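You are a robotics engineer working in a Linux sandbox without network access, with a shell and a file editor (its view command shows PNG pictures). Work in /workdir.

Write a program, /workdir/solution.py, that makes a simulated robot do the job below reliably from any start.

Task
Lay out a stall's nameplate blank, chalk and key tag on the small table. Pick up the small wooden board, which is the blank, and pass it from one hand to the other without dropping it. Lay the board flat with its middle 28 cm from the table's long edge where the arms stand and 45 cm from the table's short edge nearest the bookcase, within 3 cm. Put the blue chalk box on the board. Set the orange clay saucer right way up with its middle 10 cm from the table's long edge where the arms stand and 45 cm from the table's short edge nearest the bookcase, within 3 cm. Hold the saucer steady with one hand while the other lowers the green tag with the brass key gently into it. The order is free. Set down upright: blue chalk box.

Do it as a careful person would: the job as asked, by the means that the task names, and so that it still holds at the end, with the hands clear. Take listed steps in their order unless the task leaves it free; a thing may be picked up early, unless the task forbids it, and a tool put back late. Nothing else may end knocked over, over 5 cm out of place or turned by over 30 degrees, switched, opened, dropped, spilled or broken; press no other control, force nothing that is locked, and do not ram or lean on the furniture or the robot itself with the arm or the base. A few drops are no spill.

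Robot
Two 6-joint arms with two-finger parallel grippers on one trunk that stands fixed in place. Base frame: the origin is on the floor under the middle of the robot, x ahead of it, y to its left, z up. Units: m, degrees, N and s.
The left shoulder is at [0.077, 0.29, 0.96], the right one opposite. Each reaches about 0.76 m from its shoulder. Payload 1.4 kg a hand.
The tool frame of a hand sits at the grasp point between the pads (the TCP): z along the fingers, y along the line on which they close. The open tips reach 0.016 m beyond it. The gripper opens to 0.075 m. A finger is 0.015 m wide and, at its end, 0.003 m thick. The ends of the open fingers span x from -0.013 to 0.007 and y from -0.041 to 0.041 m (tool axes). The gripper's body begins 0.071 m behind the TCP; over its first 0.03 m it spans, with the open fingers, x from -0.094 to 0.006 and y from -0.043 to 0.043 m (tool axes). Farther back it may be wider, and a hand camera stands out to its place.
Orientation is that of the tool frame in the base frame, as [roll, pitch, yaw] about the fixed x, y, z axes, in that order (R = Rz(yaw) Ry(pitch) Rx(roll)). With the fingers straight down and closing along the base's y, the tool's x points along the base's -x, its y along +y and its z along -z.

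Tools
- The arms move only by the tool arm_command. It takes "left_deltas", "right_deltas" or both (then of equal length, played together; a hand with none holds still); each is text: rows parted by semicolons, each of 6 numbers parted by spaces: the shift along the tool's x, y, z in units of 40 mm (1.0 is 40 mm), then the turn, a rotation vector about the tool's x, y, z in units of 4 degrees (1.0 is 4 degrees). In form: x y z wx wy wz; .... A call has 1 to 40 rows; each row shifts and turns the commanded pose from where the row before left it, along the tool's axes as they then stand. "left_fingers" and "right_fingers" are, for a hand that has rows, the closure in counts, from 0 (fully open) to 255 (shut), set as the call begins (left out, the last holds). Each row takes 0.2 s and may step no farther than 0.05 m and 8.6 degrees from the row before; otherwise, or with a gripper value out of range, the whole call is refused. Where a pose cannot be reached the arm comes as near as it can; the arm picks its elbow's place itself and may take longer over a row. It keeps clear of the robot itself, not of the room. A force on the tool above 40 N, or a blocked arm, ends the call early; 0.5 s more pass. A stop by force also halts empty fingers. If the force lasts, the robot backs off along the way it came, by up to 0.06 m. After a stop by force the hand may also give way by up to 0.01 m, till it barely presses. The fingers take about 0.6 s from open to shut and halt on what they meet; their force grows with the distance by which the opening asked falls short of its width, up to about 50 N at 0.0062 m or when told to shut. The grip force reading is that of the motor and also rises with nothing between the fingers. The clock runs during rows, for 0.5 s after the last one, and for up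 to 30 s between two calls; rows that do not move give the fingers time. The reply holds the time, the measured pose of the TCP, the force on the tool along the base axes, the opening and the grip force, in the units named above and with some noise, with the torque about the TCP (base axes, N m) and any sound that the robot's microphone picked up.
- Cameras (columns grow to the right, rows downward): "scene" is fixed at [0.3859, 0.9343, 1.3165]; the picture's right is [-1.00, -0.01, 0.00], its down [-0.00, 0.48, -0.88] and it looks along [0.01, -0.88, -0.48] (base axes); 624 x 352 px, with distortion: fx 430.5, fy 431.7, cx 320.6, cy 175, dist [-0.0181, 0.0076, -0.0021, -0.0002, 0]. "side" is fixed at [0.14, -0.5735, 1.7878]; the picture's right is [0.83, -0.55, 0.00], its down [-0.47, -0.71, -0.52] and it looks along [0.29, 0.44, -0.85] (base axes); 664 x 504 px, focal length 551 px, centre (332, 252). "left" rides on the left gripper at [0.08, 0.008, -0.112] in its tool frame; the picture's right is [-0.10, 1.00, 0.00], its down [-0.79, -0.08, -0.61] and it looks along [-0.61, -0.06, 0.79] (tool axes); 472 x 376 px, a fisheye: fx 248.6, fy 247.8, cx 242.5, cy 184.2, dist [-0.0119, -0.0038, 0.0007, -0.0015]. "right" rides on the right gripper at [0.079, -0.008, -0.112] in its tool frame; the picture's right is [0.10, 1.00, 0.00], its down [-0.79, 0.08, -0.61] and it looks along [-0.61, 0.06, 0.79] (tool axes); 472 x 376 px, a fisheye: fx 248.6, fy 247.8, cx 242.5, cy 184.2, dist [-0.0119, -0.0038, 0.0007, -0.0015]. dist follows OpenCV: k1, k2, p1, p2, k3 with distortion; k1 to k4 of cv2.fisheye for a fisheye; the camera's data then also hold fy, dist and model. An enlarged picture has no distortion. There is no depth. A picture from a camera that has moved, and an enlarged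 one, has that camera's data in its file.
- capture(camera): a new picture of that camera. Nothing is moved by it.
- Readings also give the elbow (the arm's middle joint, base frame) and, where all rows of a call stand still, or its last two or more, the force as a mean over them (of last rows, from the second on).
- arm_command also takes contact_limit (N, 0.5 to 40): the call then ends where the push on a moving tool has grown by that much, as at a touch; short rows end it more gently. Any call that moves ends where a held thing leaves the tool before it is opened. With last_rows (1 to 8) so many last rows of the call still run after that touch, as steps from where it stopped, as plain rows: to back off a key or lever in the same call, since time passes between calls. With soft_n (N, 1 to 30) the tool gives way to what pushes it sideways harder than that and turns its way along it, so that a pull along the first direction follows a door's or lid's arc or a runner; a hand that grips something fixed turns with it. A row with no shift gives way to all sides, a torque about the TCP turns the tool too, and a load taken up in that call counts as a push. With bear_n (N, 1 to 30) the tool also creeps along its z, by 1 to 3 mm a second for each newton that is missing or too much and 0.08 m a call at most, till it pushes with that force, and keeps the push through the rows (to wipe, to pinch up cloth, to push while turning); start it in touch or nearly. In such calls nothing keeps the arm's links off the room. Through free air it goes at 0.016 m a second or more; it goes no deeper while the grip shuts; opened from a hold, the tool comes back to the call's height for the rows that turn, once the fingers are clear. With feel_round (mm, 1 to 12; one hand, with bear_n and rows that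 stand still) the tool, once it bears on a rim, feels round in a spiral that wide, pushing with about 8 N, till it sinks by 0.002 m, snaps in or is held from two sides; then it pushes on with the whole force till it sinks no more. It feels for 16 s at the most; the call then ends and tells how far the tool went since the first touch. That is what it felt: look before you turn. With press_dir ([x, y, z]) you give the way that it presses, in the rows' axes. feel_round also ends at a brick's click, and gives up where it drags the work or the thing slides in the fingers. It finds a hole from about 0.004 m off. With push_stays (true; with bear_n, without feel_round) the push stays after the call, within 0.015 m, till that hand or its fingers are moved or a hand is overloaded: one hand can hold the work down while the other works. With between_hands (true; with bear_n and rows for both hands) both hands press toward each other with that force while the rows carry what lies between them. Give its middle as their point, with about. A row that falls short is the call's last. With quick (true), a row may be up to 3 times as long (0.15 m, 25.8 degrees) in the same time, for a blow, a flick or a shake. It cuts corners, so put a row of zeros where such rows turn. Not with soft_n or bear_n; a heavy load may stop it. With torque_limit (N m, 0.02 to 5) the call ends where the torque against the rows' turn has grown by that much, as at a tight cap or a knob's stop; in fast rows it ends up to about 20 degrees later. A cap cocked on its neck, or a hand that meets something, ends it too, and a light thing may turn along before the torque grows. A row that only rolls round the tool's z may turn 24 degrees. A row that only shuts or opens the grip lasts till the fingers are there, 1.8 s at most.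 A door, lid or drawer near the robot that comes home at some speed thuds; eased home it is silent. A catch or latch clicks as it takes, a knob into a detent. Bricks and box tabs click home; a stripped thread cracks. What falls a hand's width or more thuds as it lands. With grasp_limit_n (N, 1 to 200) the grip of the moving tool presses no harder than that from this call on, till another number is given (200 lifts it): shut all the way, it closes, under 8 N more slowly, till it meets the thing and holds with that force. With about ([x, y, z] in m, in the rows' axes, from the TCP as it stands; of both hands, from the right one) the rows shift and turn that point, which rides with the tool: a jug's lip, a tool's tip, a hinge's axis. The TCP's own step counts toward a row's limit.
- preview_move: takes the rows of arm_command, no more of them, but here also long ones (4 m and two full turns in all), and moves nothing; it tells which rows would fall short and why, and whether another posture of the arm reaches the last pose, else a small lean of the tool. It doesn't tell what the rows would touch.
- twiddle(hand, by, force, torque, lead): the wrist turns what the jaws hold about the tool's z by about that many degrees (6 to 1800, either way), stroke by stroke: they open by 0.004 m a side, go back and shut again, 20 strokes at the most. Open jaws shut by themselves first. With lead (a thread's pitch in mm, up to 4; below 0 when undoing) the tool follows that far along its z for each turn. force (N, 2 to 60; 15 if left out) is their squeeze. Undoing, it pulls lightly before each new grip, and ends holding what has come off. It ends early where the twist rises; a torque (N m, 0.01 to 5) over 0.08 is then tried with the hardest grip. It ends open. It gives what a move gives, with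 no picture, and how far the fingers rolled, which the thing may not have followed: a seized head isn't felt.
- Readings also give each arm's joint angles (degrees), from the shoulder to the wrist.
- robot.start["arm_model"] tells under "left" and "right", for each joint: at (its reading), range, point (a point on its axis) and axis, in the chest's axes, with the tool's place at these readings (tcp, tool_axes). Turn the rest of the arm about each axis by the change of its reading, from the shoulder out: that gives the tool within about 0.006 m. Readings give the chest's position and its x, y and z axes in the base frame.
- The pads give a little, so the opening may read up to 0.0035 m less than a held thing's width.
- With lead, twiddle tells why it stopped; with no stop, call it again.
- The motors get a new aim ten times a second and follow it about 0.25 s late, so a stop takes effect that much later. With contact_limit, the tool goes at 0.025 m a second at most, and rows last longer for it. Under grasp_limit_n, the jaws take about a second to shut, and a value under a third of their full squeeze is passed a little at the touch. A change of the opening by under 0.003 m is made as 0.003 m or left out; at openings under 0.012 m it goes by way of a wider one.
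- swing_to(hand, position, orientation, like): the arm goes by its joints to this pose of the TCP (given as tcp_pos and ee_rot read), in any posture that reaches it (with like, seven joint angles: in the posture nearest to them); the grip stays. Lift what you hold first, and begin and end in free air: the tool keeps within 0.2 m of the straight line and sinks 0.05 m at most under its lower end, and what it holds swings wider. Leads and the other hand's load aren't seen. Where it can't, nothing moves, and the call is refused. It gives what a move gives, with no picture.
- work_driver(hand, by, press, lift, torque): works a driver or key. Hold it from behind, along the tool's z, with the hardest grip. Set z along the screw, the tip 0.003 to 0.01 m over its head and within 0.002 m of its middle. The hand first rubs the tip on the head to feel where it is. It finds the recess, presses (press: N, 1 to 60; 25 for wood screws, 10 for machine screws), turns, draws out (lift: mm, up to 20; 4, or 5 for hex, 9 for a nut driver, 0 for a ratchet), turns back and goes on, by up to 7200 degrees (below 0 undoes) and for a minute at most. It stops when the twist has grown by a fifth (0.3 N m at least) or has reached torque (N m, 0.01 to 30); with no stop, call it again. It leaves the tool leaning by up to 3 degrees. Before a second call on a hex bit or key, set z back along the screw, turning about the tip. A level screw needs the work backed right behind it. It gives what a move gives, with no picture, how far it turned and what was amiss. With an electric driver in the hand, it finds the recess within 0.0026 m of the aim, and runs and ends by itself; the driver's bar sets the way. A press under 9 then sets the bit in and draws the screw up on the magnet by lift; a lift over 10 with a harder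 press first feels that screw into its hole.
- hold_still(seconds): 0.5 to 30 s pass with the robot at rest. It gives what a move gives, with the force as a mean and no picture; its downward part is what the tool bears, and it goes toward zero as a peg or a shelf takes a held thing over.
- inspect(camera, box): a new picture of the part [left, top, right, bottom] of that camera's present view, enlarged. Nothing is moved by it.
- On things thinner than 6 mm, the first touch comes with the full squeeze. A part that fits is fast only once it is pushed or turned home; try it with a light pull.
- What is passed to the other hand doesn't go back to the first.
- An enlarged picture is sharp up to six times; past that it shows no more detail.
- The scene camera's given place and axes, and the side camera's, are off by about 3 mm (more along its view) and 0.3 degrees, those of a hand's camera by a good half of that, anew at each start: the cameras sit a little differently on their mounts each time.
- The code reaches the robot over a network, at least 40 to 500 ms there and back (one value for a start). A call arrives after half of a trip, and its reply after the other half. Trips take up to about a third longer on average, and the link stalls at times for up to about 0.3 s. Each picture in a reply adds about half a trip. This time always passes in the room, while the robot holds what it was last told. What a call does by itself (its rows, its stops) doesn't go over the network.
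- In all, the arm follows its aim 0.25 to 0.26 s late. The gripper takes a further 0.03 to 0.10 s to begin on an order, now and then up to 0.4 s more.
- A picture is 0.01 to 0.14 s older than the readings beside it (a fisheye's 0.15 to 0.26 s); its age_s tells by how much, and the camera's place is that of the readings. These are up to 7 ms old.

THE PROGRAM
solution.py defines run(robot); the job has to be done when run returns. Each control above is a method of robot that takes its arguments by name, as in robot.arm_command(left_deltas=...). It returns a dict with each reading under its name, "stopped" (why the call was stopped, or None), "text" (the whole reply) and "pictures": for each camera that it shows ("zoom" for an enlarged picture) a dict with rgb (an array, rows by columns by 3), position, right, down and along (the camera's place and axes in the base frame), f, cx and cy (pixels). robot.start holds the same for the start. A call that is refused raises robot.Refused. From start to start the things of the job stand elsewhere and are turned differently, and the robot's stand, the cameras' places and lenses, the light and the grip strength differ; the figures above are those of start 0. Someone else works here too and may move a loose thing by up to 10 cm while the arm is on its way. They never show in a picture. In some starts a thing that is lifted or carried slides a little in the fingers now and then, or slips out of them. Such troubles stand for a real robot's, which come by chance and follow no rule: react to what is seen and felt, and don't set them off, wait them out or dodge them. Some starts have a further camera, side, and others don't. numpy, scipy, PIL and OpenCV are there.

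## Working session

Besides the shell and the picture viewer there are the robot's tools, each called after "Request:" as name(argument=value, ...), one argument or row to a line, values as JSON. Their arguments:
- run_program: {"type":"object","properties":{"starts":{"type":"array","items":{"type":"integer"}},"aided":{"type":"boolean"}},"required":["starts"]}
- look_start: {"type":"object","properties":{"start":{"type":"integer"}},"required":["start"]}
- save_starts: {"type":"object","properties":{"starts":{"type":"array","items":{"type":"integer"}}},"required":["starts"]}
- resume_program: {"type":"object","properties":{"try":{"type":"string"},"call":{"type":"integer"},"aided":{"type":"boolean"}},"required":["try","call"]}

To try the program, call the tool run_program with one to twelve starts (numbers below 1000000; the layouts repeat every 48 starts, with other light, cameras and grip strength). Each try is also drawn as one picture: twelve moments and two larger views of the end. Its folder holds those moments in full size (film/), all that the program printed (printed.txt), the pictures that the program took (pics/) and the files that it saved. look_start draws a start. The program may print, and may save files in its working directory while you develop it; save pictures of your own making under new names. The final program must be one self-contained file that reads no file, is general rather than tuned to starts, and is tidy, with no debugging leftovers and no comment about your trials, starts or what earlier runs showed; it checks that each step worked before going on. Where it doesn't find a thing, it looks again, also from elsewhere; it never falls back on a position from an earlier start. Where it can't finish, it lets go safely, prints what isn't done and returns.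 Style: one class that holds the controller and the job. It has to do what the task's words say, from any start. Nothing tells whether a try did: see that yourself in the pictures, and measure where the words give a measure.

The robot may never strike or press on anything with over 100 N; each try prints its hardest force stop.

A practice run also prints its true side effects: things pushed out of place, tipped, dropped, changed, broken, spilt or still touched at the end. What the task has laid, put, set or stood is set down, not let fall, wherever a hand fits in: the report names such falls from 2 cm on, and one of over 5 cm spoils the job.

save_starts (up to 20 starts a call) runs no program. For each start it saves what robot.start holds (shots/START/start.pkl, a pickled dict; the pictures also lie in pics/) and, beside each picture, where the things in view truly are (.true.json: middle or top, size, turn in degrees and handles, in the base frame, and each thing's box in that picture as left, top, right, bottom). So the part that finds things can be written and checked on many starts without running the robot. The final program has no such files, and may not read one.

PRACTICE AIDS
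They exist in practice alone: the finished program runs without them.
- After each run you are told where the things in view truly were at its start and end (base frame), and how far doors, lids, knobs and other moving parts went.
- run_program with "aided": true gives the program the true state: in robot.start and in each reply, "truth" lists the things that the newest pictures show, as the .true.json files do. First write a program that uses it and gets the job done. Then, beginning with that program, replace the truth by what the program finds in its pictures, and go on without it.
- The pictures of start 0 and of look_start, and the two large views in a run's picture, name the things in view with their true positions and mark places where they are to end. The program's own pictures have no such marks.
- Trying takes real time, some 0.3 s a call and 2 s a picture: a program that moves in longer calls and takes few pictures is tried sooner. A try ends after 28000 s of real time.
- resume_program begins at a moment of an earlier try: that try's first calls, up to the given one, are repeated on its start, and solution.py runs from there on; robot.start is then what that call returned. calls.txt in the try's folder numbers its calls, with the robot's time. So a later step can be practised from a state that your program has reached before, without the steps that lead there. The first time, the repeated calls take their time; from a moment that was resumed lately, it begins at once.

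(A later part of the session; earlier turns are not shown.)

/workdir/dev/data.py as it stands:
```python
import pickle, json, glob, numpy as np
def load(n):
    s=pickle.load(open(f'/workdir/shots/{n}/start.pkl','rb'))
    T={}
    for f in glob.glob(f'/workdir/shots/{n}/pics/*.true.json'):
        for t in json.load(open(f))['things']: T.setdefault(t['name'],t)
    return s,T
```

```bash
cd /workdir; python3 -c "
import sys; sys.path.insert(0,'dev')
from data import *
np.set_printoptions(precision=3,suppress=True,linewidth=250)
for n in range(60):
    s,T=load(n)
    tb=T['side table top']; c=np.array(tb['top'][:2]); a=np.radians(tb['yaw']); u=np.array([np.cos(a),np.sin(a)]); v=np.array([u[1],-u[0]])
    if v@c<0: v=-v; u=-u
    def f(k):
        if k not in T: return '-'
        t=T[k]; p=np.array(t['centre'][:2])-c
        return '(%.2f %.2f %4d)'%(p@v+.29,p@u+.43,(t['yaw']-np.degrees(np.arctan2(v[1],v[0]))+180)%360-180)
    print(n,len(s['pictures']),tb['top'],tb['yaw'],'sc',s['pictures']['scene']['position'].round(2),'B',f('small wooden board'),'C',f('blue chalk box'),'S',f('clay saucer'),'F',f('green key fob'),'M',f('mug'), set(T)-{'small wooden board','side table top','blue chalk box','clay saucer','green key fob','key ring','brass key','mug'} or '')
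print({(k,tuple(t.get('size',[])),t.get('centre',t.get('top'))[2]) for n in range(60) for k,t in load(n)[1].items()})
"
```

```text
0 4 [0.57, -0.05, 0.74] 90.0 sc [0.39 0.93 1.32] B (0.18 0.27 -180) C (0.03 0.32  104) S (0.23 0.71   79) F (0.03 0.62 -175) M (0.18 0.25  -90) 
1 4 [0.57, -0.05, 0.74] 90.0 sc [0.45 0.95 1.18] B (0.31 0.27 -180) C (0.12 0.15  -92) S (0.41 0.62  -79) F (0.19 0.61  162) M - 
2 4 [0.57, 0.05, 0.74] 90.0 sc [0.44 1.02 1.23] B (0.29 0.27 -180) C (0.07 0.40 -142) S (0.42 0.66   79) F (0.13 0.69  -98) M - 
3 4 [0.52, -0.05, 0.74] 90.0 sc [0.56 0.92 1.27] B (0.28 0.27 -180) C (0.10 0.17   10) S (0.31 0.63   16) F (0.18 0.63  127) M (0.28 0.25  -90) 
4 4 [0.52, -0.05, 0.74] 90.0 sc [0.03 0.84 1.13] B (0.38 0.27 -180) C (0.20 0.18 -167) S (0.35 0.64   96) F (0.17 0.53 -179) M - 
5 4 [0.62, 0.0, 0.74] 90.0 sc [0.15 0.94 1.09] B (0.29 0.27 -180) C (0.07 0.16  166) S (0.28 0.59   93) F (0.16 0.58 -155) M - 
6 4 [0.62, 0.0, 0.74] 90.0 sc [0.27 1.02 1.1 ] B (0.16 0.27 -180) C (0.01 0.38   67) S (0.18 0.66   85) F (0.06 0.60  147) M (0.16 0.25  -90) 
7 4 [0.52, 0.0, 0.74] 90.0 sc [0.45 1.01 1.08] B (0.36 0.27 -180) C (0.14 0.15    9) S (0.31 0.59 -101) F (0.10 0.61  165) M - 
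8 4 [0.52, 0.05, 0.74] 90.0 sc [0.37 1.37 1.27] B (0.31 0.27 -180) C (0.08 0.39  151) S (0.39 0.61   80) F (0.18 0.62  143) M (0.31 0.25  -90) 
9 4 [0.438, 0.368, 0.74] 135.0 sc [ 0.69 -0.59  1.31] B (0.40 0.27 -180) C (0.11 0.28  -99) S (0.46 0.48  106) F (0.13 0.56    9) M - 
10 4 [0.62, -0.05, 0.74] 90.0 sc [0.3  0.9  1.34] B (0.29 0.27 -180) C (0.04 0.18  -65) S (0.32 0.70  -79) F (0.08 0.57  142) M - 
11 4 [0.52, -0.05, 0.74] 90.0 sc [0.44 0.97 1.2 ] B (0.34 0.27 -180) C (0.06 0.34  -14) S (0.49 0.55   75) F (0.07 0.59  144) M (0.34 0.25  -90) 
12 4 [0.52, 0.0, 0.74] 90.0 sc [0.16 0.96 1.09] B (0.38 0.27 -180) C (0.12 0.31  105) S (0.45 0.52  -97) F (0.22 0.70 -113) M - 
13 4 [0.57, 0.0, 0.74] 90.0 sc [0.38 1.03 1.16] B (0.18 0.27 -180) C (-0.00 0.18   95) S (0.15 0.65 -173) F (-0.00 0.66   -5) M (0.18 0.25  -90) 
14 4 [0.57, 0.05, 0.74] 90.0 sc [0.53 1.02 1.19] B (0.33 0.27 -180) C (0.06 0.39 -126) S (0.43 0.62 -103) F (0.16 0.55  164) M - 
15 4 [0.438, 0.368, 0.74] 135.0 sc [-0.18  1.12  1.18] B (0.40 0.27 -180) C (0.27 0.29 -170) S (0.47 0.51   76) F (0.22 0.55  133) M (0.40 0.25  -90) 
16 4 [0.57, 0.0, 0.74] 90.0 sc [0.03 0.86 1.27] B (0.34 0.27 -180) C (0.05 0.22  -96) S (0.40 0.60 -175) F (0.23 0.68  -54) M - 
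17 4 [0.52, 0.05, 0.74] 90.0 sc [0.44 1.03 1.07] B (0.37 0.27 -180) C (0.22 0.22  147) S (0.37 0.70    8) F (0.13 0.64   28) M - 
18 4 [0.62, 0.0, 0.74] 90.0 sc [0.73 0.93 1.34] B (0.27 0.27 -180) C (0.04 0.34   20) S (0.33 0.60   81) F (0.06 0.60   94) M - 
19 4 [0.52, 0.05, 0.74] 90.0 sc [0.68 1.29 1.35] B (0.30 0.27 -180) C (0.22 0.26  -95) S (0.28 0.61    0) F (0.17 0.67   44) M (0.30 0.25  -90) 
20 4 [0.57, -0.05, 0.74] 90.0 sc [-0.12  1.18  1.23] B (0.27 0.27 -180) C (0.06 0.18  134) S (0.32 0.62  -14) F (0.16 0.68   60) M (0.27 0.25  -90) 
21 4 [0.57, 0.0, 0.74] 90.0 sc [-0.12  1.14  1.41] B (0.36 0.27 -180) C (0.10 0.27 -168) S (0.28 0.67  -90) F (0.16 0.57  -34) M - 
22 4 [0.52, 0.0, 0.74] 90.0 sc [0.27 1.02 1.09] B (0.18 0.27 -180) C (0.05 0.23  -37) S (0.24 0.57 -100) F (0.06 0.66  -93) M (0.18 0.25  -90) 
23 4 [0.52, -0.05, 0.74] 90.0 sc [0.38 1.28 1.29] B (0.36 0.27 -180) C (0.21 0.17   60) S (0.46 0.47  167) F (0.14 0.68  178) M (0.36 0.25  -90) 
24 4 [0.52, 0.05, 0.74] 90.0 sc [0.54 0.96 1.29] B (0.36 0.27 -180) C (0.15 0.26   18) S (0.46 0.68  -98) F (0.22 0.64  134) M - 
25 4 [0.52, -0.05, 0.74] 90.0 sc [0.42 0.98 1.09] B (0.37 0.27 -180) C (0.08 0.24  -97) S (0.39 0.62    4) F (0.24 0.69 -132) M - 
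26 4 [0.52, 0.05, 0.74] 90.0 sc [0.15 1.04 1.13] B (0.16 0.27 -180) C (0.07 0.39  -99) S (0.21 0.69    4) F (0.04 0.54  168) M (0.16 0.25  -90) 
27 4 [0.57, 0.0, 0.74] 90.0 sc [0.45 0.97 1.3 ] B (0.26 0.27 -180) C (0.07 0.20  -20) S (0.19 0.68  -94) F (0.22 0.53  175) M - 
28 4 [0.57, -0.05, 0.74] 90.0 sc [0.38 0.91 1.33] B (0.34 0.27 -180) C (0.06 0.28   75) S (0.30 0.64 -172) F (0.09 0.62  134) M - 
29 4 [0.57, -0.05, 0.74] 90.0 sc [0.74 0.88 1.33] B (0.34 0.27 -180) C (0.07 0.37 -165) S (0.39 0.66  172) F (0.25 0.69  -29) M - 
30 4 [0.57, 0.0, 0.74] 90.0 sc [0.72 0.93 1.26] B (0.34 0.27 -180) C (0.16 0.29  -33) S (0.32 0.67   -3) F (0.16 0.54  109) M - 
31 4 [0.52, -0.05, 0.74] 90.0 sc [0.66 0.92 1.19] B (0.34 0.27 -180) C (0.14 0.21   14) S (0.47 0.63  104) F (0.24 0.58  130) M - 
32 4 [0.52, 0.0, 0.74] 90.0 sc [0.05 1.56 1.6 ] B (0.36 0.27 -180) C (0.12 0.31  -94) S (0.47 0.48 -102) F (0.27 0.58  -55) M (0.36 0.25  -90) 
33 4 [0.57, 0.0, 0.74] 90.0 sc [0.69 0.96 1.2 ] B (0.35 0.27 -180) C (0.09 0.18 -109) S (0.42 0.61 -103) F (0.31 0.59   89) M - 
34 4 [0.62, 0.05, 0.74] 90.0 sc [-0.04  1.26  1.19] B (0.27 0.27 -180) C (0.06 0.32   79) S (0.24 0.62  -91) F (0.05 0.57   12) M - 
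35 4 [0.62, 0.0, 0.74] 90.0 sc [0.57 0.97 1.33] B (0.26 0.27 -180) C (0.02 0.25  110) S (0.23 0.66   -2) F (0.10 0.64  -11) M - 
36 4 [0.57, 0.0, 0.74] 90.0 sc [0.11 0.96 1.08] B (0.22 0.31 -180) C (0.08 0.29   73) S (0.28 0.61 -102) F (0.05 0.60  -23) M (0.22 0.30  -90) 
37 4 [0.52, -0.05, 0.74] 90.0 sc [-0.04  1.25  1.18] B (0.25 0.27 -180) C (0.05 0.16   73) S (0.36 0.67   74) F (0.07 0.66   -7) M (0.25 0.25  -90) 
38 4 [0.52, 0.0, 0.74] 90.0 sc [0.09 0.96 1.1 ] B (0.25 0.27 -180) C (0.05 0.27   88) S (0.21 0.63  174) F (0.06 0.56 -167) M (0.25 0.25  -90) 
39 4 [0.57, 0.0, 0.74] 90.0 sc [0.6  1.   1.07] B (0.37 0.27 -180) C (0.08 0.26  -47) S (0.36 0.58  -93) F (0.15 0.62  -69) M - 
40 4 [0.57, -0.05, 0.74] 90.0 sc [0.61 0.92 1.26] B (0.34 0.27 -180) C (0.10 0.19  124) S (0.44 0.48  -88) F (0.16 0.67  -89) M - 
41 4 [0.57, 0.0, 0.74] 90.0 sc [0.37 0.93 1.18] B (0.41 0.27 -180) C (0.29 0.18   38) S (0.46 0.63  -94) F (0.34 0.63   75) M - 
42 4 [0.62, 0.0, 0.74] 90.0 sc [-0.08  0.86  1.12] B (0.27 0.27 -180) C (0.04 0.40 -111) S (0.29 0.66  -11) F (0.16 0.72 -148) M - 
43 4 [0.52, 0.0, 0.74] 90.0 sc [0.25 1.29 1.43] B (0.16 0.27 -180) C (0.05 0.22  171) S (0.23 0.62 -175) F (0.07 0.67  -71) M (0.16 0.25  -90) 
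44 4 [0.62, 0.0, 0.74] 90.0 sc [0.09 1.2  1.41] B (0.27 0.27 -180) C (0.14 0.25 -116) S (0.33 0.69   78) F (0.11 0.56   -8) M - 
45 4 [0.57, 0.0, 0.74] 90.0 sc [0.75 0.93 1.29] B (0.28 0.27 -180) C (0.07 0.27 -126) S (0.22 0.69  -90) F (0.07 0.57   78) M - 
46 4 [0.62, 0.05, 0.74] 90.0 sc [0.56 1.02 1.24] B (0.19 0.27 -180) C (0.05 0.33   36) S (0.20 0.66  -97) F (0.07 0.62   69) M (0.19 0.25  -90) 
47 4 [0.57, 0.05, 0.74] 90.0 sc [0.77 1.01 1.08] B (0.29 0.27 -180) C (0.05 0.19 -174) S (0.39 0.65 -108) F (0.11 0.71   79) M - 
48 4 [0.57, -0.05, 0.74] 90.0 sc [0.22 0.9  1.34] B (0.18 0.27 -180) C (0.03 0.32  104) S (0.23 0.71   79) F (0.03 0.62 -175) M (0.18 0.25  -90) 
49 4 [0.57, -0.05, 0.74] 90.0 sc [0.05 1.23 1.21] B (0.31 0.27 -180) C (0.12 0.15  -92) S (0.41 0.62  -79) F (0.19 0.61  162) M - 
50 4 [0.57, 0.05, 0.74] 90.0 sc [0.13 1.33 1.24] B (0.29 0.27 -180) C (0.07 0.40 -142) S (0.42 0.66   79) F (0.13 0.69  -98) M - 
51 4 [0.52, -0.05, 0.74] 90.0 sc [0.29 0.89 1.32] B (0.28 0.27 -180) C (0.10 0.17   10) S (0.31 0.63   16) F (0.18 0.63  127) M (0.28 0.25  -90) 
52 4 [0.52, -0.05, 0.74] 90.0 sc [0.55 1.58 1.6 ] B (0.38 0.27 -180) C (0.20 0.18 -167) S (0.35 0.64   96) F (0.17 0.53 -179) M - 
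53 4 [0.62, 0.0, 0.74] 90.0 sc [-0.02  0.85  1.07] B (0.29 0.27 -180) C (0.07 0.16  166) S (0.28 0.59   93) F (0.16 0.58 -155) M - 
54 4 [0.62, 0.0, 0.74] 90.0 sc [0.8  1.31 1.35] B (0.16 0.27 -180) C (0.01 0.38   67) S (0.18 0.66   85) F (0.06 0.60  147) M (0.16 0.25  -90) 
55 4 [0.52, 0.0, 0.74] 90.0 sc [0.66 1.31 1.25] B (0.36 0.27 -180) C (0.14 0.15    9) S (0.31 0.59 -101) F (0.10 0.61  165) M - 
56 4 [0.52, 0.05, 0.74] 90.0 sc [0.63 1.39 1.12] B (0.31 0.27 -180) C (0.08 0.39  151) S (0.39 0.61   80) F (0.18 0.62  143) M (0.31 0.25  -90) 
57 4 [0.438, 0.368, 0.74] 135.0 sc [-0.13  1.13  1.29] B (0.40 0.27 -180) C (0.11 0.28  -99) S (0.46 0.48  106) F (0.13 0.56    9) M (0.40 0.25  -90) 
58 4 [0.62, -0.05, 0.74] 90.0 sc [0.17 0.92 1.18] B (0.29 0.27 -180) C (0.04 0.18  -65) S (0.32 0.70  -79) F (0.08 0.57  142) M - 
59 4 [0.52, -0.05, 0.74] 90.0 sc [0.69 0.95 1.1 ] B (0.34 0.27 -180) C (0.06 0.34  -14) S (0.49 0.55   75) F (0.07 0.59  144) M (0.34 0.25  -90) 
{('blue chalk box', (0.112, 0.026, 0.036), 0.758), ('brass key', (), 0.742), ('mug', (0.116, 0.078, 0.095), 0.787), ('clay saucer', (0.124, 0.121, 0.028), 0.754), ('key ring', (), 0.743), ('green key fob', (0.057, 0.042, 0.016), 0.748), ('brass key', (), 0.712), ('small wooden board', (0.205, 0.122, 0.011), 0.84), ('side table top', (0.86, 0.58), 0.74)}
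```

```bash
cd /workdir; cat > dev/mont.py <<'E'
import sys; sys.path.insert(0,'/workdir/dev')
from data import *
import cv2
def montage(ims,cols,w=None):
    h=max(i.shape[0] for i in ims); W=max(i.shape[1] for i in ims)
    rows=(len(ims)+cols-1)//cols
    M=np.zeros((rows*h,cols*W,3),np.uint8)
    for k,i in enumerate(ims): M[k//cols*h:k//cols*h+i.shape[0],k%cols*W:k%cols*W+i.shape[1]]=i
    if w: M=cv2.resize(M,(w,int(M.shape[0]*w/M.shape[1])),interpolation=cv2.INTER_AREA)
    return M
def save(p,M): cv2.imwrite(p,M[...,::-1])
if __name__=='__main__':
    cam=sys.argv[1]; ns=eval(sys.argv[2]); ims=[]
    for n in ns:
        s,T=load(n); i=s['pictures'][cam]['rgb'].copy(); cv2.putText(i,str(n),(5,25),0,0.8,(255,255,0),2); ims.append(i)
    save('/workdir/dev/m.png',montage(ims,int(sys.argv[3]),1800))
E
python3 dev/mont.py scene "range(0,20)" 4
```

```text
(no output)
```

View /workdir/dev/m.png

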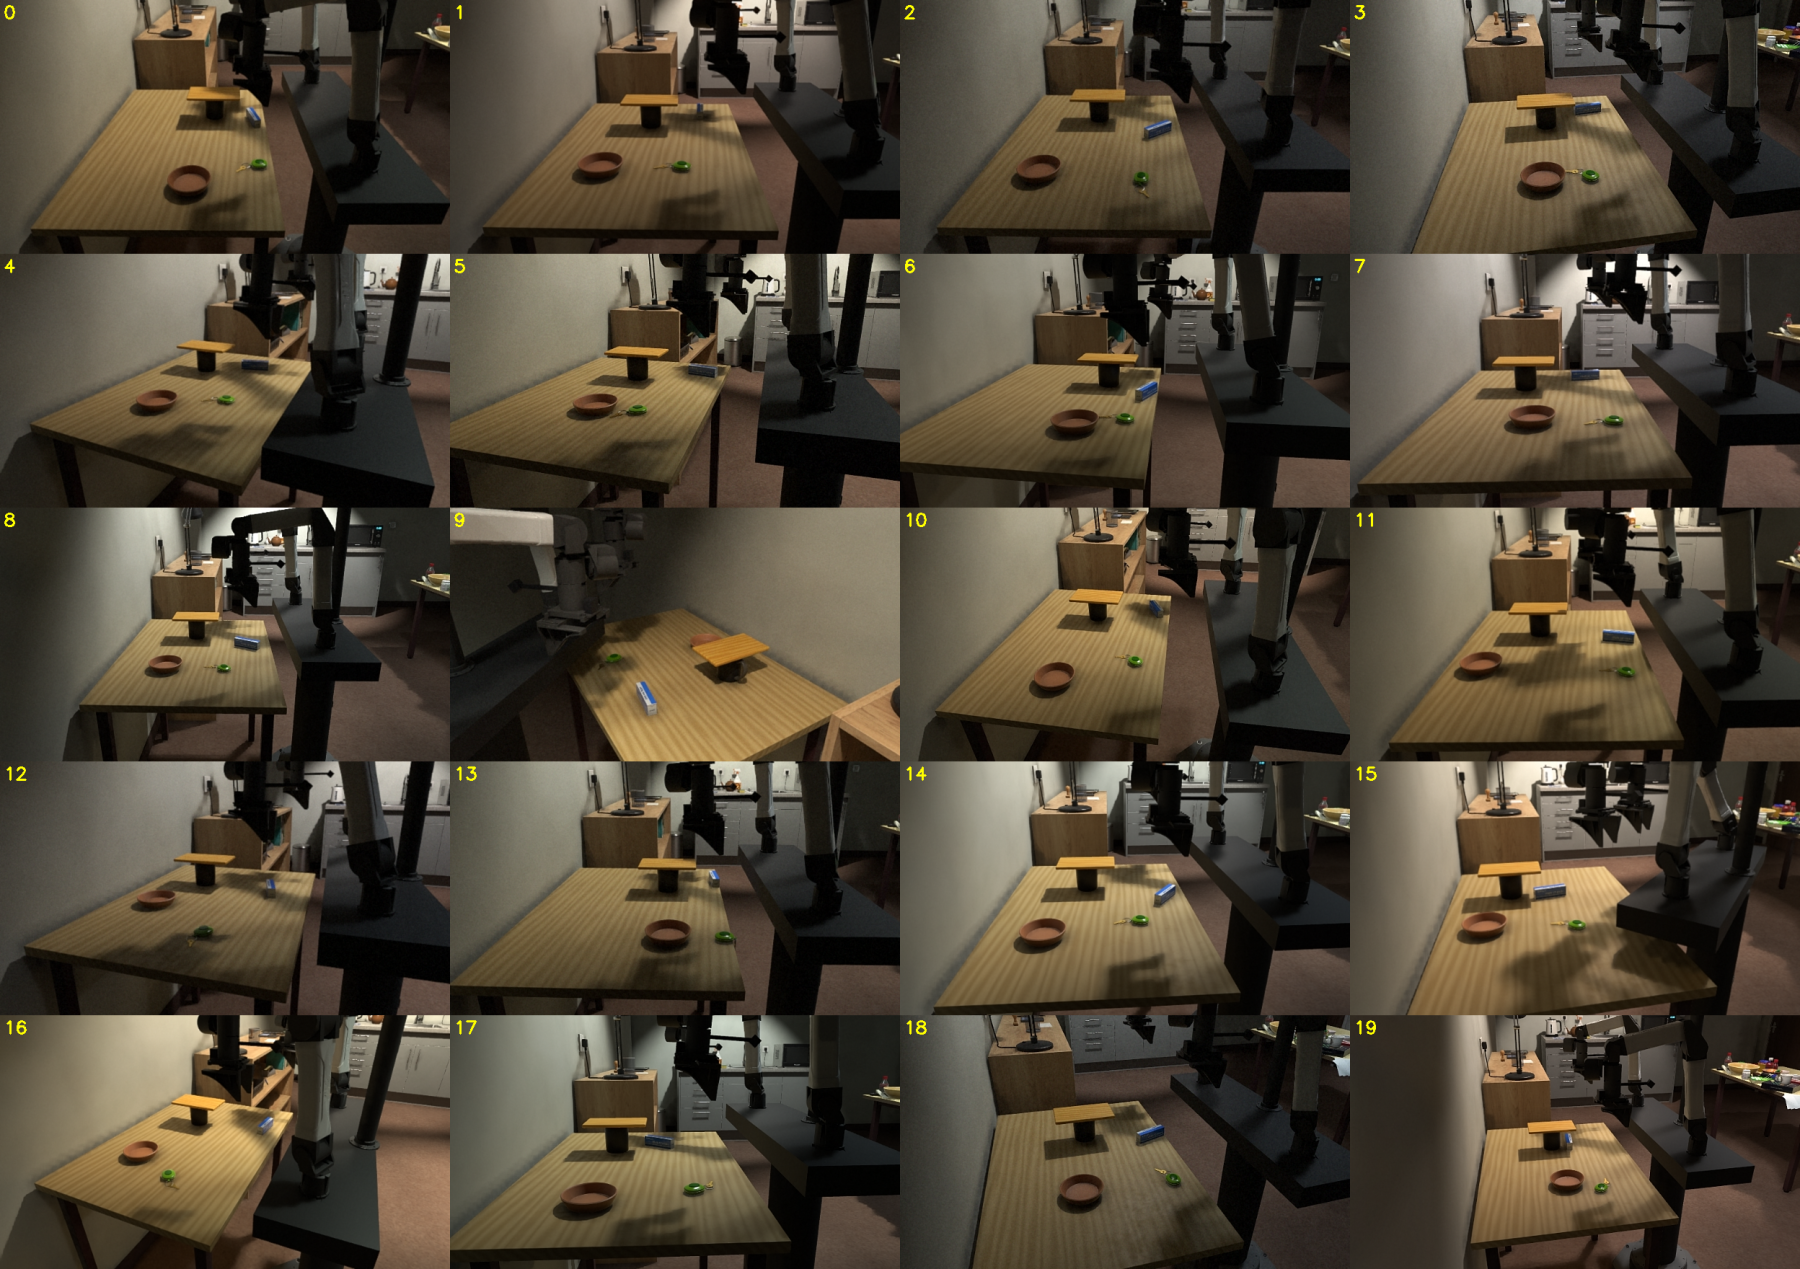

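```bash
cd /workdir; python3 dev/mont.py side "range(0,16)" 4; python3 -c "
import sys; sys.path.insert(0,'dev')
from data import *
for n in range(0,60,3):
    s,T=load(n); print(n,[(c,p['position'].round(2).tolist() if c=='side' else '',p['rgb'].shape[:2],p['f'],p.get('model')) for c,p in s['pictures'].items()])
"
```

```text
0 [('scene', '', (352, 624), 430.5, 'radial'), ('right', '', (376, 472), 248.6, 'fisheye'), ('left', '', (376, 472), 248.6, 'fisheye'), ('side', [0.14, -0.57, 1.79], (504, 664), 550.7, None)]
3 [('scene', '', (352, 624), 459.1, 'radial'), ('right', '', (376, 472), 248.6, 'fisheye'), ('left', '', (376, 472), 248.6, 'fisheye'), ('side', [0.43, -0.71, 1.72], (504, 664), 597.3, None)]
6 [('scene', '', (352, 624), 468.6, 'radial'), ('right', '', (376, 472), 248.6, 'fisheye'), ('left', '', (376, 472), 248.6, 'fisheye'), ('side', [0.79, -0.99, 1.89], (504, 664), 670.6, None)]
9 [('scene', '', (352, 624), 468.6, 'radial'), ('right', '', (376, 472), 248.6, 'fisheye'), ('left', '', (376, 472), 248.6, 'fisheye'), ('side', [0.98, 0.05, 1.73], (504, 664), 491.3, None)]
12 [('scene', '', (352, 624), 446.2, 'radial'), ('right', '', (376, 472), 248.6, 'fisheye'), ('left', '', (376, 472), 248.6, 'fisheye'), ('side', [0.63, 0.81, 1.51], (504, 664), 637.7, None)]
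15 [('scene', '', (352, 624), 468.6, 'radial'), ('right', '', (376, 472), 248.6, 'fisheye'), ('left', '', (376, 472), 248.6, 'fisheye'), ('side', [1.08, 0.02, 1.61], (504, 664), 495.4, None)]
18 [('scene', '', (352, 624), 462.1, 'radial'), ('right', '', (376, 472), 248.6, 'fisheye'), ('left', '', (376, 472), 248.6, 'fisheye'), ('side', [0.82, -0.66, 1.69], (504, 664), 442.5, None)]
21 [('scene', '', (352, 624), 468.6, 'radial'), ('right', '', (376, 472), 248.6, 'fisheye'), ('left', '', (376, 472), 248.6, 'fisheye'), ('side', [0.49, -0.73, 1.66], (504, 664), 569.3, None)]
24 [('scene', '', (352, 624), 415.9, 'radial'), ('right', '', (376, 472), 248.6, 'fisheye'), ('left', '', (376, 472), 248.6, 'fisheye'), ('side', [0.68, -0.52, 1.74], (504, 664), 462.1, None)]
27 [('scene', '', (352, 624), 422.3, 'radial'), ('right', '', (376, 472), 248.6, 'fisheye'), ('left', '', (376, 472), 248.6, 'fisheye'), ('side', [0.75, -0.67, 1.68], (504, 664), 459.6, None)]
30 [('scene', '', (352, 624), 468.6, 'radial'), ('right', '', (376, 472), 248.6, 'fisheye'), ('left', '', (376, 472), 248.6, 'fisheye'), ('side', [0.45, -0.69, 1.67], (504, 664), 568.3, None)]
33 [('scene', '', (352, 624), 468.6, 'radial'), ('right', '', (376, 472), 248.6, 'fisheye'), ('left', '', (376, 472), 248.6, 'fisheye'), ('side', [0.7, 0.62, 1.71], (504, 664), 583.7, None)]
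36 [('scene', '', (352, 624), 468.6, 'radial'), ('right', '', (376, 472), 248.6, 'fisheye'), ('left', '', (376, 472), 248.6, 'fisheye'), ('side', [0.64, -0.91, 1.97], (504, 664), 692.4, None)]
39 [('scene', '', (352, 624), 468.6, 'radial'), ('right', '', (376, 472), 248.6, 'fisheye'), ('left', '', (376, 472), 248.6, 'fisheye'), ('side', [0.76, -0.77, 1.57], (504, 664), 470.1, None)]
42 [('scene', '', (352, 624), 468.6, 'radial'), ('right', '', (376, 472), 248.6, 'fisheye'), ('left', '', (376, 472), 248.6, 'fisheye'), ('side', [0.33, -0.63, 1.75], (504, 664), 579.0, None)]
45 [('scene', '', (352, 624), 468.6, 'radial'), ('right', '', (376, 472), 248.6, 'fisheye'), ('left', '', (376, 472), 248.6, 'fisheye'), ('side', [0.21, -0.6, 1.73], (504, 664), 569.0, None)]
48 [('scene', '', (352, 624), 407.0, 'radial'), ('right', '', (376, 472), 248.6, 'fisheye'), ('left', '', (376, 472), 248.6, 'fisheye'), ('side', [0.66, -0.92, 1.5], (504, 664), 522.6, None)]
51 [('scene', '', (352, 624), 402.1, 'radial'), ('right', '', (376, 472), 248.6, 'fisheye'), ('left', '', (376, 472), 248.6, 'fisheye'), ('side', [0.4, 0.91, 1.92], (504, 664), 692.4, None)]
54 [('scene', '', (352, 624), 468.6, 'radial'), ('right', '', (376, 472), 248.6, 'fisheye'), ('left', '', (376, 472), 248.6, 'fisheye'), ('side', [0.82, -0.64, 1.71], (504, 664), 443.5, None)]
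57 [('scene', '', (352, 624), 468.6, 'radial'), ('right', '', (376, 472), 248.6, 'fisheye'), ('left', '', (376, 472), 248.6, 'fisheye'), ('side', [0.98, 0.03, 1.72], (504, 664), 497.3, None)]
```

View /workdir/dev/m.png

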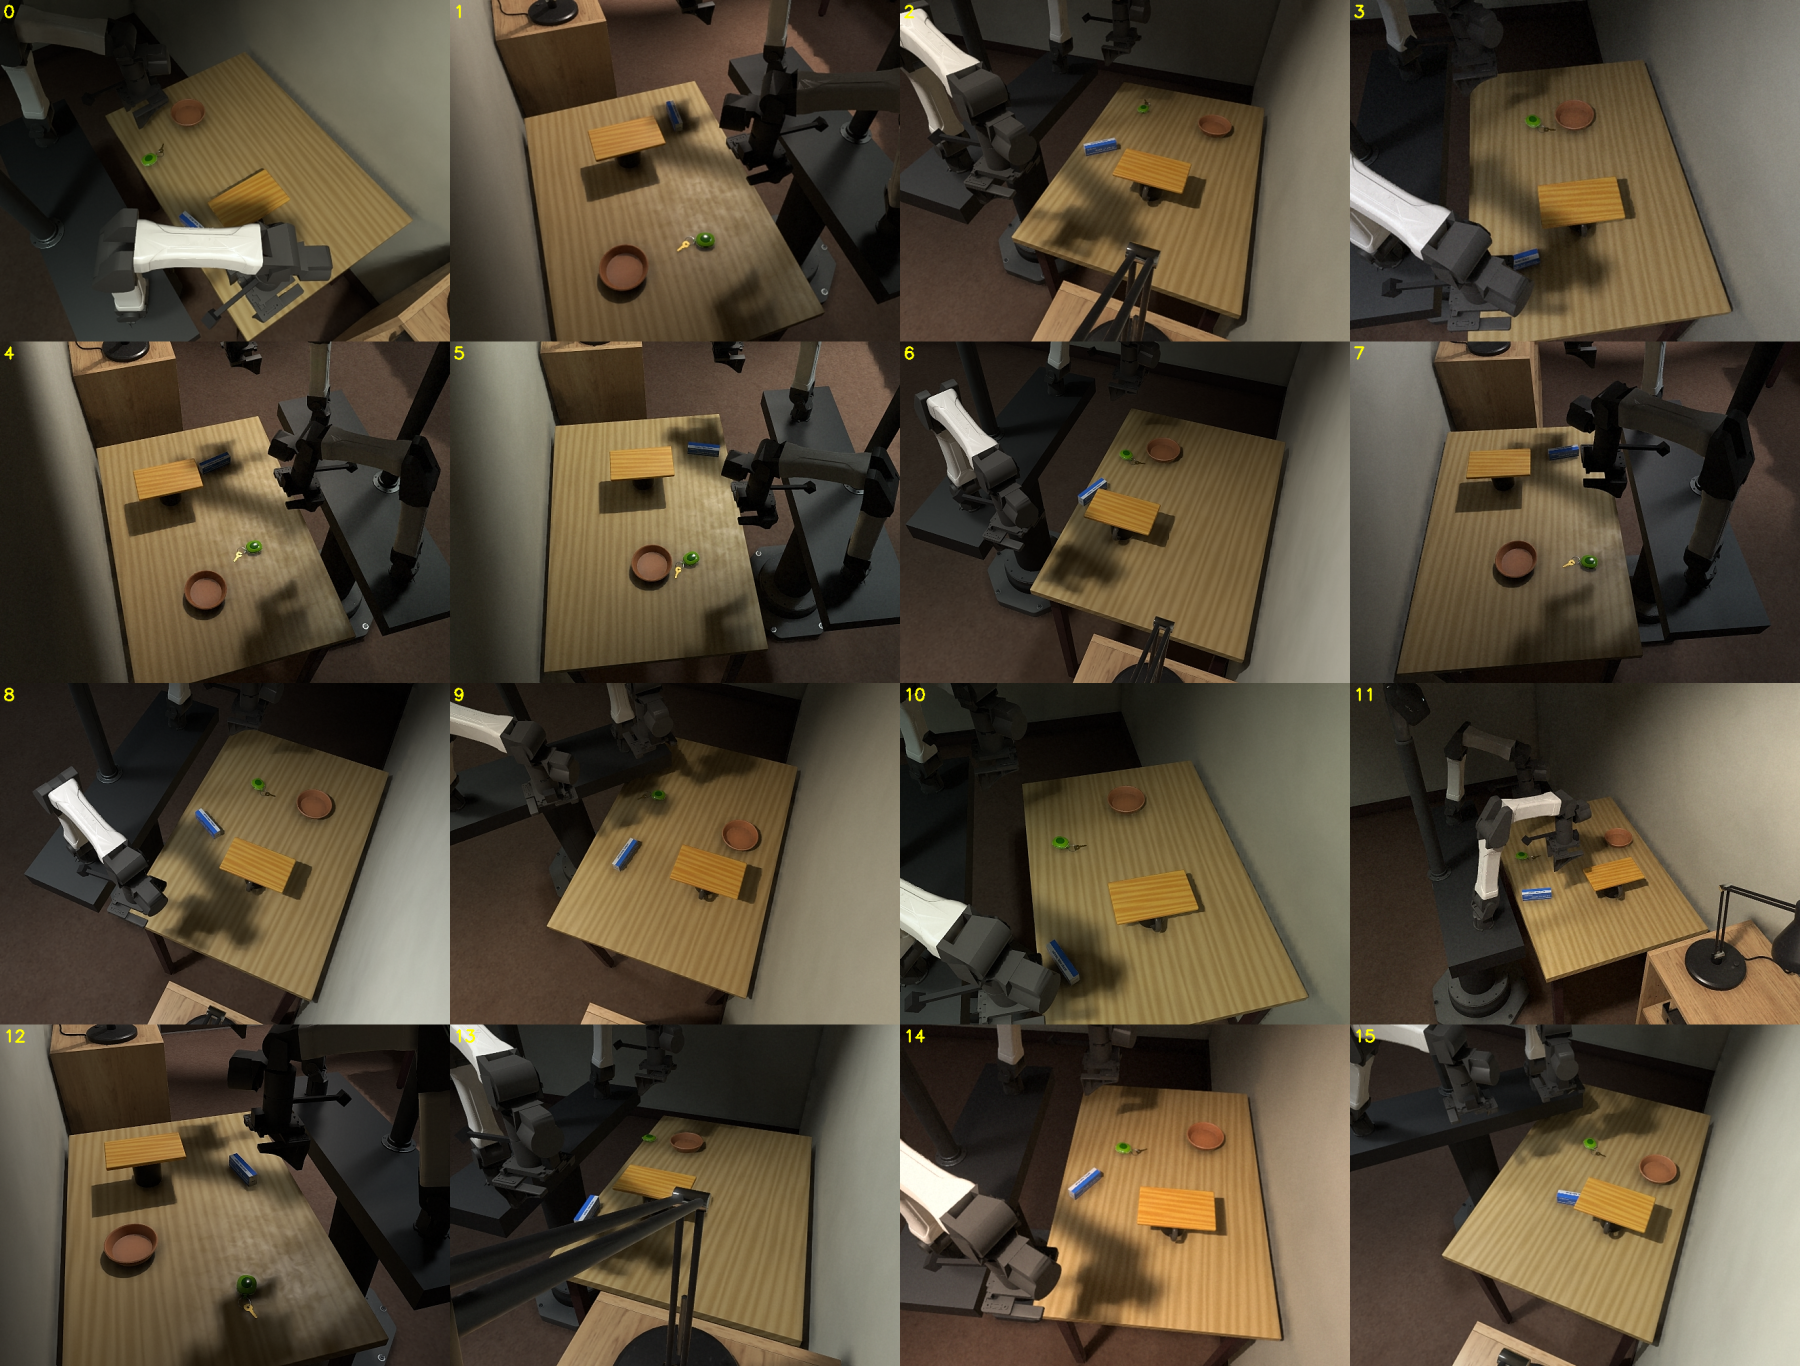

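Request:
look_start(
  start=9,
)

```text
time: 0.0
left_tcp_pos: [0.2423, 0.3088, 1.0134]
left_ee_rot: [-179.7, -0.1, 179.5]
left_force: [-0.2, -0.2, 0.7]
left_torque: [-0.01, 0.03, 0.01]
left_width: 0.075
left_finger_force: 0.1
left_joint angles: [-2.4, -9.4, 0.0, 105.6, 83.9, 89.7, -2.9]
left_elbow: [0.0371, 0.2991, 1.2202]
right_tcp_pos: [0.2731, 0.0082, 0.9778]
right_ee_rot: [180.0, 0.3, -179.8]
right_force: [0.0, -0.9, -1.6]
right_torque: [0.0, 0.04, 0.01]
right_width: 0.075
right_finger_force: 0.0
right_joint angles: [50.3, 29.5, 0.0, 67.8, 82.5, 90.2, 50.1]
right_elbow: [0.1559, -0.1851, 1.19]
chest position: [-0.0001, -0.0001, 0.9599]
chest axes: [[1.0, 0.0, 0.0], [0.0, 1.0, 0.0], [0.0, 0.0, 1.0]]
pictures: runs/004_start9/pics/000_scene.png, runs/004_start9/pics/000_right.png, runs/004_start9/pics/000_left.png, runs/004_start9/pics/000_side.png
```

```bash
cd /workdir; cat > solution.py <<'E'
import numpy as np, pickle, time
from scipy.spatial.transform import Rotation as Rot
def pose(r,h): return np.array(r[h+'_tcp_pos']),Rot.from_euler('xyz',r[h+'_ee_rot'],degrees=True).as_matrix()
def rows(p0,R0,p1,R1,v=0.03,w=6):
    rv=Rot.from_matrix(R0.T@R1).as_rotvec()
    n=int(max(1,np.ceil(np.linalg.norm(p1-p0)/v),np.ceil(np.degrees(np.linalg.norm(rv))/w)))
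    out=[];R=R0
    for i in range(n):
        out.append(np.r_[R.T@(p1-p0)/n/0.04,np.degrees(rv)/n/4]); R=R@Rot.from_rotvec(rv/n).as_matrix()
    return ';'.join(' '.join('%.5f'%x for x in r) for r in out)
def run(robot):
    log=[robot.start]
    print([m for m in dir(robot) if not m.startswith('_')])
    r=robot.start
    cmd={h:pose(r,h) for h in('left','right')}
    D=np.diag([-1.,1,-1])
    def go(h,p,R,**k):
        p=np.array(p,float)
        t=time.time()
        r=robot.arm_command(**{h+'_deltas':rows(*cmd[h],p,R)},**k); cmd[h]=(p,R)
        q,Q=pose(r,h)
        print(h,'t',r['time'],'cmd',p,'err',(q-p).round(4),np.degrees(Rot.from_matrix(Q@R.T).as_rotvec()).round(1),r[h+'_force'],r[h+'_joint angles'],r['stopped'],list(r['pictures']),round(time.time()-t,2))
        log.append(r); return r
    r=robot.arm_command(left_deltas='0 0 0 0 0 0',right_deltas='0 0 0 0 0 0'); print(r['text']); print(r.keys())
    r=robot.arm_command(left_deltas='0 0 0 0 0 0',right_deltas='0 0 0 0 0 0'); print(r['text'])
    print(robot.preview_move(left_deltas='0 0 1 0 0 0;-20 0 0 0 0 0'))
    go('left',[.42,.1,.95],D)
    r=robot.capture(camera='left'); log.append(r); print(r['text'])
    log.append(robot.capture(camera='scene'));log.append(robot.capture(camera='side'))
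    r=robot.inspect(camera='scene',box=[180,0,420,180]); log.append(r); print(r['text'],{k:(v.shape if k=='rgb' else v) for k,v in r['pictures']['zoom'].items()})
    go('left',[.42,.05,.85],D)
    log.append(robot.capture(camera='left'))
    log.append(robot.inspect(camera='scene',box=[200,20,400,200]))
    go('left',[.42,.05,.85],Rot.from_euler('z',-90,degrees=True).as_matrix()@D)
    log.append(robot.capture(camera='left'))
    log.append(robot.inspect(camera='scene',box=[200,20,400,200]))
    go('left',[.42,.05,.85],Rot.from_euler('z',-90,degrees=True).as_matrix()@D,left_fingers=255)
    log.append(robot.capture(camera='left'))
    log.append(robot.inspect(camera='scene',box=[200,20,400,200]))
    log.append(robot.inspect(camera='scene',box=[270,120,330,200]))
    go('left',[.42,.05,.85],Rot.from_euler('z',60,degrees=True).as_matrix()@D,left_fingers=128)
    log.append(robot.capture(camera='left'))
    log.append(robot.inspect(camera='scene',box=[200,20,400,200]))
    r=robot.swing_to(hand='left',position=[.35,.25,1.0],orientation=[180,0,180]); print(r['text'])
    r=robot.arm_command(left_deltas='0 0 0 0 0 0'); print(r['text'])
    pickle.dump(log,open('log.pkl','wb'))
E
```

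```text
(no output)
```

Request:
run_program(
  starts=[0],
  aided=true,
)

```text
start 0: the program ran to its end; ended at 20 s after 23 calls; force stops 0; side effects: none; picture: runs/005_start0/film.png
truly, at the start (base frame, m): small wooden board middle [0.462, -0.21, 0.84], turned -180.0 degrees; side table top top [0.57, -0.05, 0.74], turned 90.0 degrees; blue chalk box middle [0.307, -0.163, 0.758], turned 104.0 degrees; clay saucer middle [0.511, 0.23, 0.754], turned 79.0 degrees; green key fob middle [0.308, 0.136, 0.748], turned -175.0 degrees; key ring middle [0.346, 0.139, 0.743], turned to 1.9 degrees (shut -100.0, open 100.0); brass key middle [0.36, 0.154, 0.742], turned to 1.1 degrees (shut -125.0, open 45.0); mug middle [0.462, -0.228, 0.787], turned -90.0 degrees
truly, at the end (base frame, m): small wooden board middle [0.462, -0.21, 0.84], turned -180.0 degrees; side table top top [0.57, -0.05, 0.74], turned 90.0 degrees; blue chalk box middle [0.307, -0.163, 0.758], turned 104.0 degrees; clay saucer middle [0.511, 0.23, 0.754], turned 79.0 degrees; green key fob middle [0.308, 0.136, 0.748], turned -175.0 degrees; brass key middle [0.36, 0.154, 0.742], turned to 1.1 degrees (shut -125.0, open 45.0); key ring middle [0.346, 0.139, 0.743], turned to 1.9 degrees (shut -100.0, open 100.0); mug middle [0.462, -0.228, 0.787], turned -90.0 degrees
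truly, parts that move: key ring turns from -100 (shut) to 100 (open) degrees: 1.9 at the start, 1.9 to 1.9 on the way, 1.9 at the end; brass key turns from -125 (shut) to 45 (open) degrees: 1.1 at the start, 1.1 to 1.1 on the way, 1.1 at the end
  0.0021] [-0.3 -0.2  0.1] [-11.3, 5.2, -3.9] [26.4, 42.9, 0.0, 52.0, 84.8, 89.8, 26.5] None [] 1.9
taken
1.95 times; it has an f, cx and cy of its own {'position': array([0.3859, 0.9343, 1.3165]), 'right': array([-1.    , -0.0071,  0.    ]), 'down': array([-0.0034,  0.4789, -0.8779]), 'along': array([ 0.0062, -0.8779, -0.4789]), 'f': 838.7, 'cx': 352.2, 'cy': 340.2, 'age_s': 0.048, 'rgb': (350, 624, 3)}
left t 5.5 cmd [0.42 0.05 0.85] err [0.0014 0.0014 0.0049] [-0.5 -0.5 -0.1] [-6.9, 5.0, 0.7] [31.4, 50.1, 0.0, 61.3, 67.9, 89.8, 31.4] None [] 1.51
left t 9.5 cmd [0.42 0.05 0.85] err [-0.0009  0.0013 -0.0055] [0.8 0.8 0.6] [9.1, -8.2, -0.1] [39.2, 49.5, 0.0, 65.2, 66.5, 90.1, -50.2] None [] 3.92
left t 11.0 cmd [0.42 0.05 0.85] err [-0.0007  0.001  -0.0055] [0.6 0.6 0.3] [3.9, -3.0, 0.0] [39.2, 49.2, 0.0, 65.6, 66.0, 90.1, -50.5] None [] 1.28
left t 17.1 cmd [0.42 0.05 0.85] err [-0.0014  0.0002 -0.0055] [ 0.2  0.8 -0.6] [-0.1, -0.2, -0.7] [29.1, 42.2, 0.0, 77.8, 60.8, 89.9, 88.4] None [] 6.91
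time: 18.7
left_tcp_pos: [0.3545, 0.25, 0.9989]
left_ee_rot: [-180.0, 0.5, -179.8]
left_force: [3.0, -0.3, 1.3]
left_torque: [0.02, -0.08, 0.08]
left_width: 0.0371
left_finger_force: 0.1
left_joint angles: [8.5, 15.2, 0.0, 82.9, 81.5, 90.1, 8.6]
left_elbow: [0.148, 0.287, 1.2151]
right_tcp_pos: [0.2669, -0.4538, 1.0029]
right_ee_rot: [-179.4, -0.1, 180.0]
right_force: [0.8, 0.6, 0.0]
right_torque: [-0.03, -0.04, 0.07]
right_width: 0.0749
right_finger_force: 0.1
right_joint angles: [-31.2, 4.8, 0.0, 94.5, 80.6, 90.5, -31.1]
right_elbow: [0.0961, -0.3218, 1.2232]
chest position: [-0.0002, -0.0, 0.9601]
chest axes: [[1.0, 0.0001, 0.0], [-0.0001, 1.0, 0.0], [0.0, 0.0, 1.0]]
time: 19.5
left_tcp_pos: [0.3533, 0.2501, 0.9981]
left_ee_rot: [179.9, 0.2, -179.8]
left_force: [4.1, -0.6, 1.1]
left_mean force: [4.64, -0.91, 1.75]
left_torque: [0.01, -0.09, 0.01]
left_width: 0.0371
left_finger_force: 0.1
left_joint angles: [8.5, 15.2, 0.0, 83.2, 81.5, 90.1, 8.7]
left_elbow: [0.148, 0.287, 1.2151]
right_tcp_pos: [0.2668, -0.4539, 1.0029]
right_ee_rot: [-179.4, -0.1, 179.9]
right_force: [0.8, 1.3, -0.4]
right_mean force: [0.13, 0.12, -0.15]
right_torque: [0.03, 0.02, 0.03]
right_width: 0.0749
right_finger_force: 0.1
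right_joint angles: [-31.2, 4.8, 0.0, 94.5, 80.6, 90.6, -31.1]
right_elbow: [0.0961, -0.3218, 1.2232]
left joints allow a turn about the tool's z of: [130.0, -110.0]
chest position: [-0.0002, -0.0, 0.9601]
chest axes: [[1.0, 0.0, 0.0], [0.0, 1.0, 0.0], [0.0, 0.0, 1.0]]
```

```bash
cd /workdir/runs/005_start0; ls . pics film; head -c 4500 printed.txt | cut -c1-900; cut -c1-150 calls.txt | head -8; cd /workdir; python3 -c "
import sys; sys.path.insert(0,'dev')
from mont import *
L=pickle.load(open('runs/005_start0/log.pkl','rb'))
ims=[p['rgb'] for r in L[1:] for c,p in r['pictures'].items() if c not in('side','scene')]
save('dev/m.png',montage(ims,3))
"
```

```text
.:
calls.txt
film
film.png
log.pkl
pics
printed.txt
solution.py

film:
00_0s.png
01_0s.png
02_4s.png
03_4s.png
04_4s.png
05_9s.png
06_9s.png
07_17s.png
08_17s.png
09_17s.png
10_20s.png
11_20s.png

pics:
000_left.json
000_left.png
000_right.json
000_right.png
000_scene.json
000_scene.png
000_side.json
000_side.png
005_left.json
005_left.png
006_scene.json
006_scene.png
007_side.json
007_side.png
008_zoom.json
008_zoom.png
010_left.json
010_left.png
011_zoom.json
011_zoom.png
014_left.json
014_left.png
015_zoom.json
015_zoom.png
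017_left.json
017_left.png
018_zoom.json
018_zoom.png
019_zoom.json
019_zoom.png
022_left.json
022_left.png
023_zoom.json
023_zoom.png
['Refused', 'start']
time: 0.8
left_tcp_pos: [0.2995, 0.1417, 0.9777]
left_ee_rot: [179.9, -0.7, 179.8]
left_force: [0.1, -0.3, 0.3]
left_mean force: [0.4, -0.12, -0.24]
left_torque: [0.02, 0.0, 0.0]
left_width: 0.0749
left_finger_force: 0.0
left_joint angles: [29.1, 12.1, 0.0, 91.8, 76.8, 89.8, 28.9]
left_elbow: [0.126, 0.263, 1.2179]
right_tcp_pos: [0.2669, -0.4539, 1.003]
right_ee_rot: [-179.4, -0.1, 180.0]
right_force: [0.5, 0.2, -1.1]
right_mean force: [-0.05, 0.06, -0.3]
right_torque: [0.01, -0.01, 0.0]
right_width: 0.0749
right_finger_force: 0.0
right_joint angles: [-31.2, 4.8, 0.0, 94.5, 80.6, 90.6, -31.1]
right_elbow: [0.0961, -0.3218, 1.2232]
left joints allow a turn about the tool's z of: [150.0, -90.0]
right joints allow a turn about the tool's z of: [160.0, -90.0]
chest position: [-0.0002, -0.0, 0.9601]
chest axes: [[1.0, 0.0, 0.0], [0.0, 1.0, 0.0], [0.0, 0.0, 1.0]]
dict_keys(['stopped', 'text', 'time', 'left_tcp_pos', 'left_ee_rot', 'left_force', 'left_mean force', 'left_torque', 'left_width', 'left_finger_force', 'left_joint angles', 'left_elbow', 'right_tcp_pos', 'right_ee_rot', 'right_force', 'right_mean force', 'right_torque', 'right_width', 'right_finger_force', 'right_joint angles', 'right_elbow', "left joints allow a turn about the tool's z of", "right joints allow a turn about the tool's z of", 'chest position', 'chest axes', 'truth', 'pictures'])
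time: 1.6
left_tcp_pos: [0.2995, 0.1417, 0.9777]
left_ee_rot: [179.9, -0.7, 179.8]
left_force: [0.0, 0.1, 0.4]
left_mean force: [0.11, 0.28, 0.19]
left_torque: [0.01, -0.01, -0.02]
left_width: 0.0749
left_finger_force: 0.1
left_joint angles: [29.1, 12.1, 0.0, 91.8, 76.8, 89.8, 28.9]
left_elbow: [0.126, 0.263, 1.2179]
right_tcp_pos: [0.2669, -0.4539, 1.003]
right_ee_rot: [-179.4, -0.1, 180.0]
right_force: [0.6, -1.2, 0.5]
right_mean force: [-0.19, -0.04, -0.06]
right_torque: [-0.02, 0.02, 0.01]
right_width: 0.0749
right_finger_force: 0.1
right_joint angles: [-31.2, 4.8, 0.0, 94.5, 80.6, 90.6, -31.1]
right_elbow: [0.0961, -0.3218, 1.2232]
left joints allow a turn about the tool's z of: [150.0, -90.0]
right joints allow a turn about the tool's z of: [160.0, -90.0]
chest position: [-0.0002, -0.0, 0.9601]
chest axes: [[1.0, 0.0, 0.0], [0.0, 1.0, 0.0], [0.0, 0.0, 1.0]]
{'stopped': None, 'text': 'left hand would fall short: row 2 (row 2: joint 4 at its end (1 is at the shoulder); short by 0.641 m and 0.0 degrees; no clear posture reaches the last pose from here)', 'left hand would fall short': 'row 2 (row 2: joint 4 at its end (1 is at the shoulder); short by 0.641 m and 0.0 degrees; no clear posture reaches the last pose from here)', 'truth': [{'name': 'small wooden board', 'centre': [0.462, -0.21, 0.84], 'size': [0.205, 0.122, 0.011], 'yaw': -180.0, 'tilt': 0, 'foot_top_z': [0.835, 0.846]}, {'name': 'side table top', 'top': [0.57, -0.05, 0.74], 'size': [0.86, 0.58], 'yaw': 90.0}, {'name': 'blue chalk box', 'centre': [0.307, -0.163, 0.758], 'size': [0.112, 0.026, 0.036], 'yaw': 104.0, 'tilt': 0, 'foot_top_z': [0.74, 0.776]}, {'name': 'clay saucer', 'centre': [0.511, 0.23, 0.754], 'size': [0.124, 0.121, 0.028], 'yaw': 79.0, 'tilt': 0, 'foot_top_z': [0.7
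left t 3.5 cmd [0.42 0.1  0.95] err [-0.001  -0.0003  0.0021] [-0.3 -0.2  0.1] [-11.3, 5.2, -3.9] [26.4, 42.9, 0.0, 52.0, 84.8, 89.8, 26.5] None [] 1.9
taken
1.95 times; it has an f, cx and cy of its own {'position': array([0.3859, 0.9343, 1.3165]), 'right': array([-1.    , -0.0071,  0.    ]), 'down': array([-0.0034,  0.4789, -0.8779]), 'along': array([ 0.0062, -0.8779, -0.4789]), 'f': 838.7, 'cx': 352.2, 'cy': 340.2, 'age_s': 0.048, 'rgb': (350, 624, 3)}
left t 5.5 cmd [0.42 0.05 0.85] err [0.0014 0.0014 0.0049] [-0.5 -0.5 -0.1] [-6.9, 5.0, 0.7] [31.4, 50.1, 0.0, 61.3, 67.9, 89.8, 31.4] None [] 1.51
left t 9.5 cmd [0.42 0.05 0.8
1 0.8 s arm_command
2 1.6 s arm_command
3 1.7 s preview_move
4 3.5 s arm_command
5 3.6 s capture
6 3.7 s capture
7 3.9 s capture
8 4.0 s inspect
```

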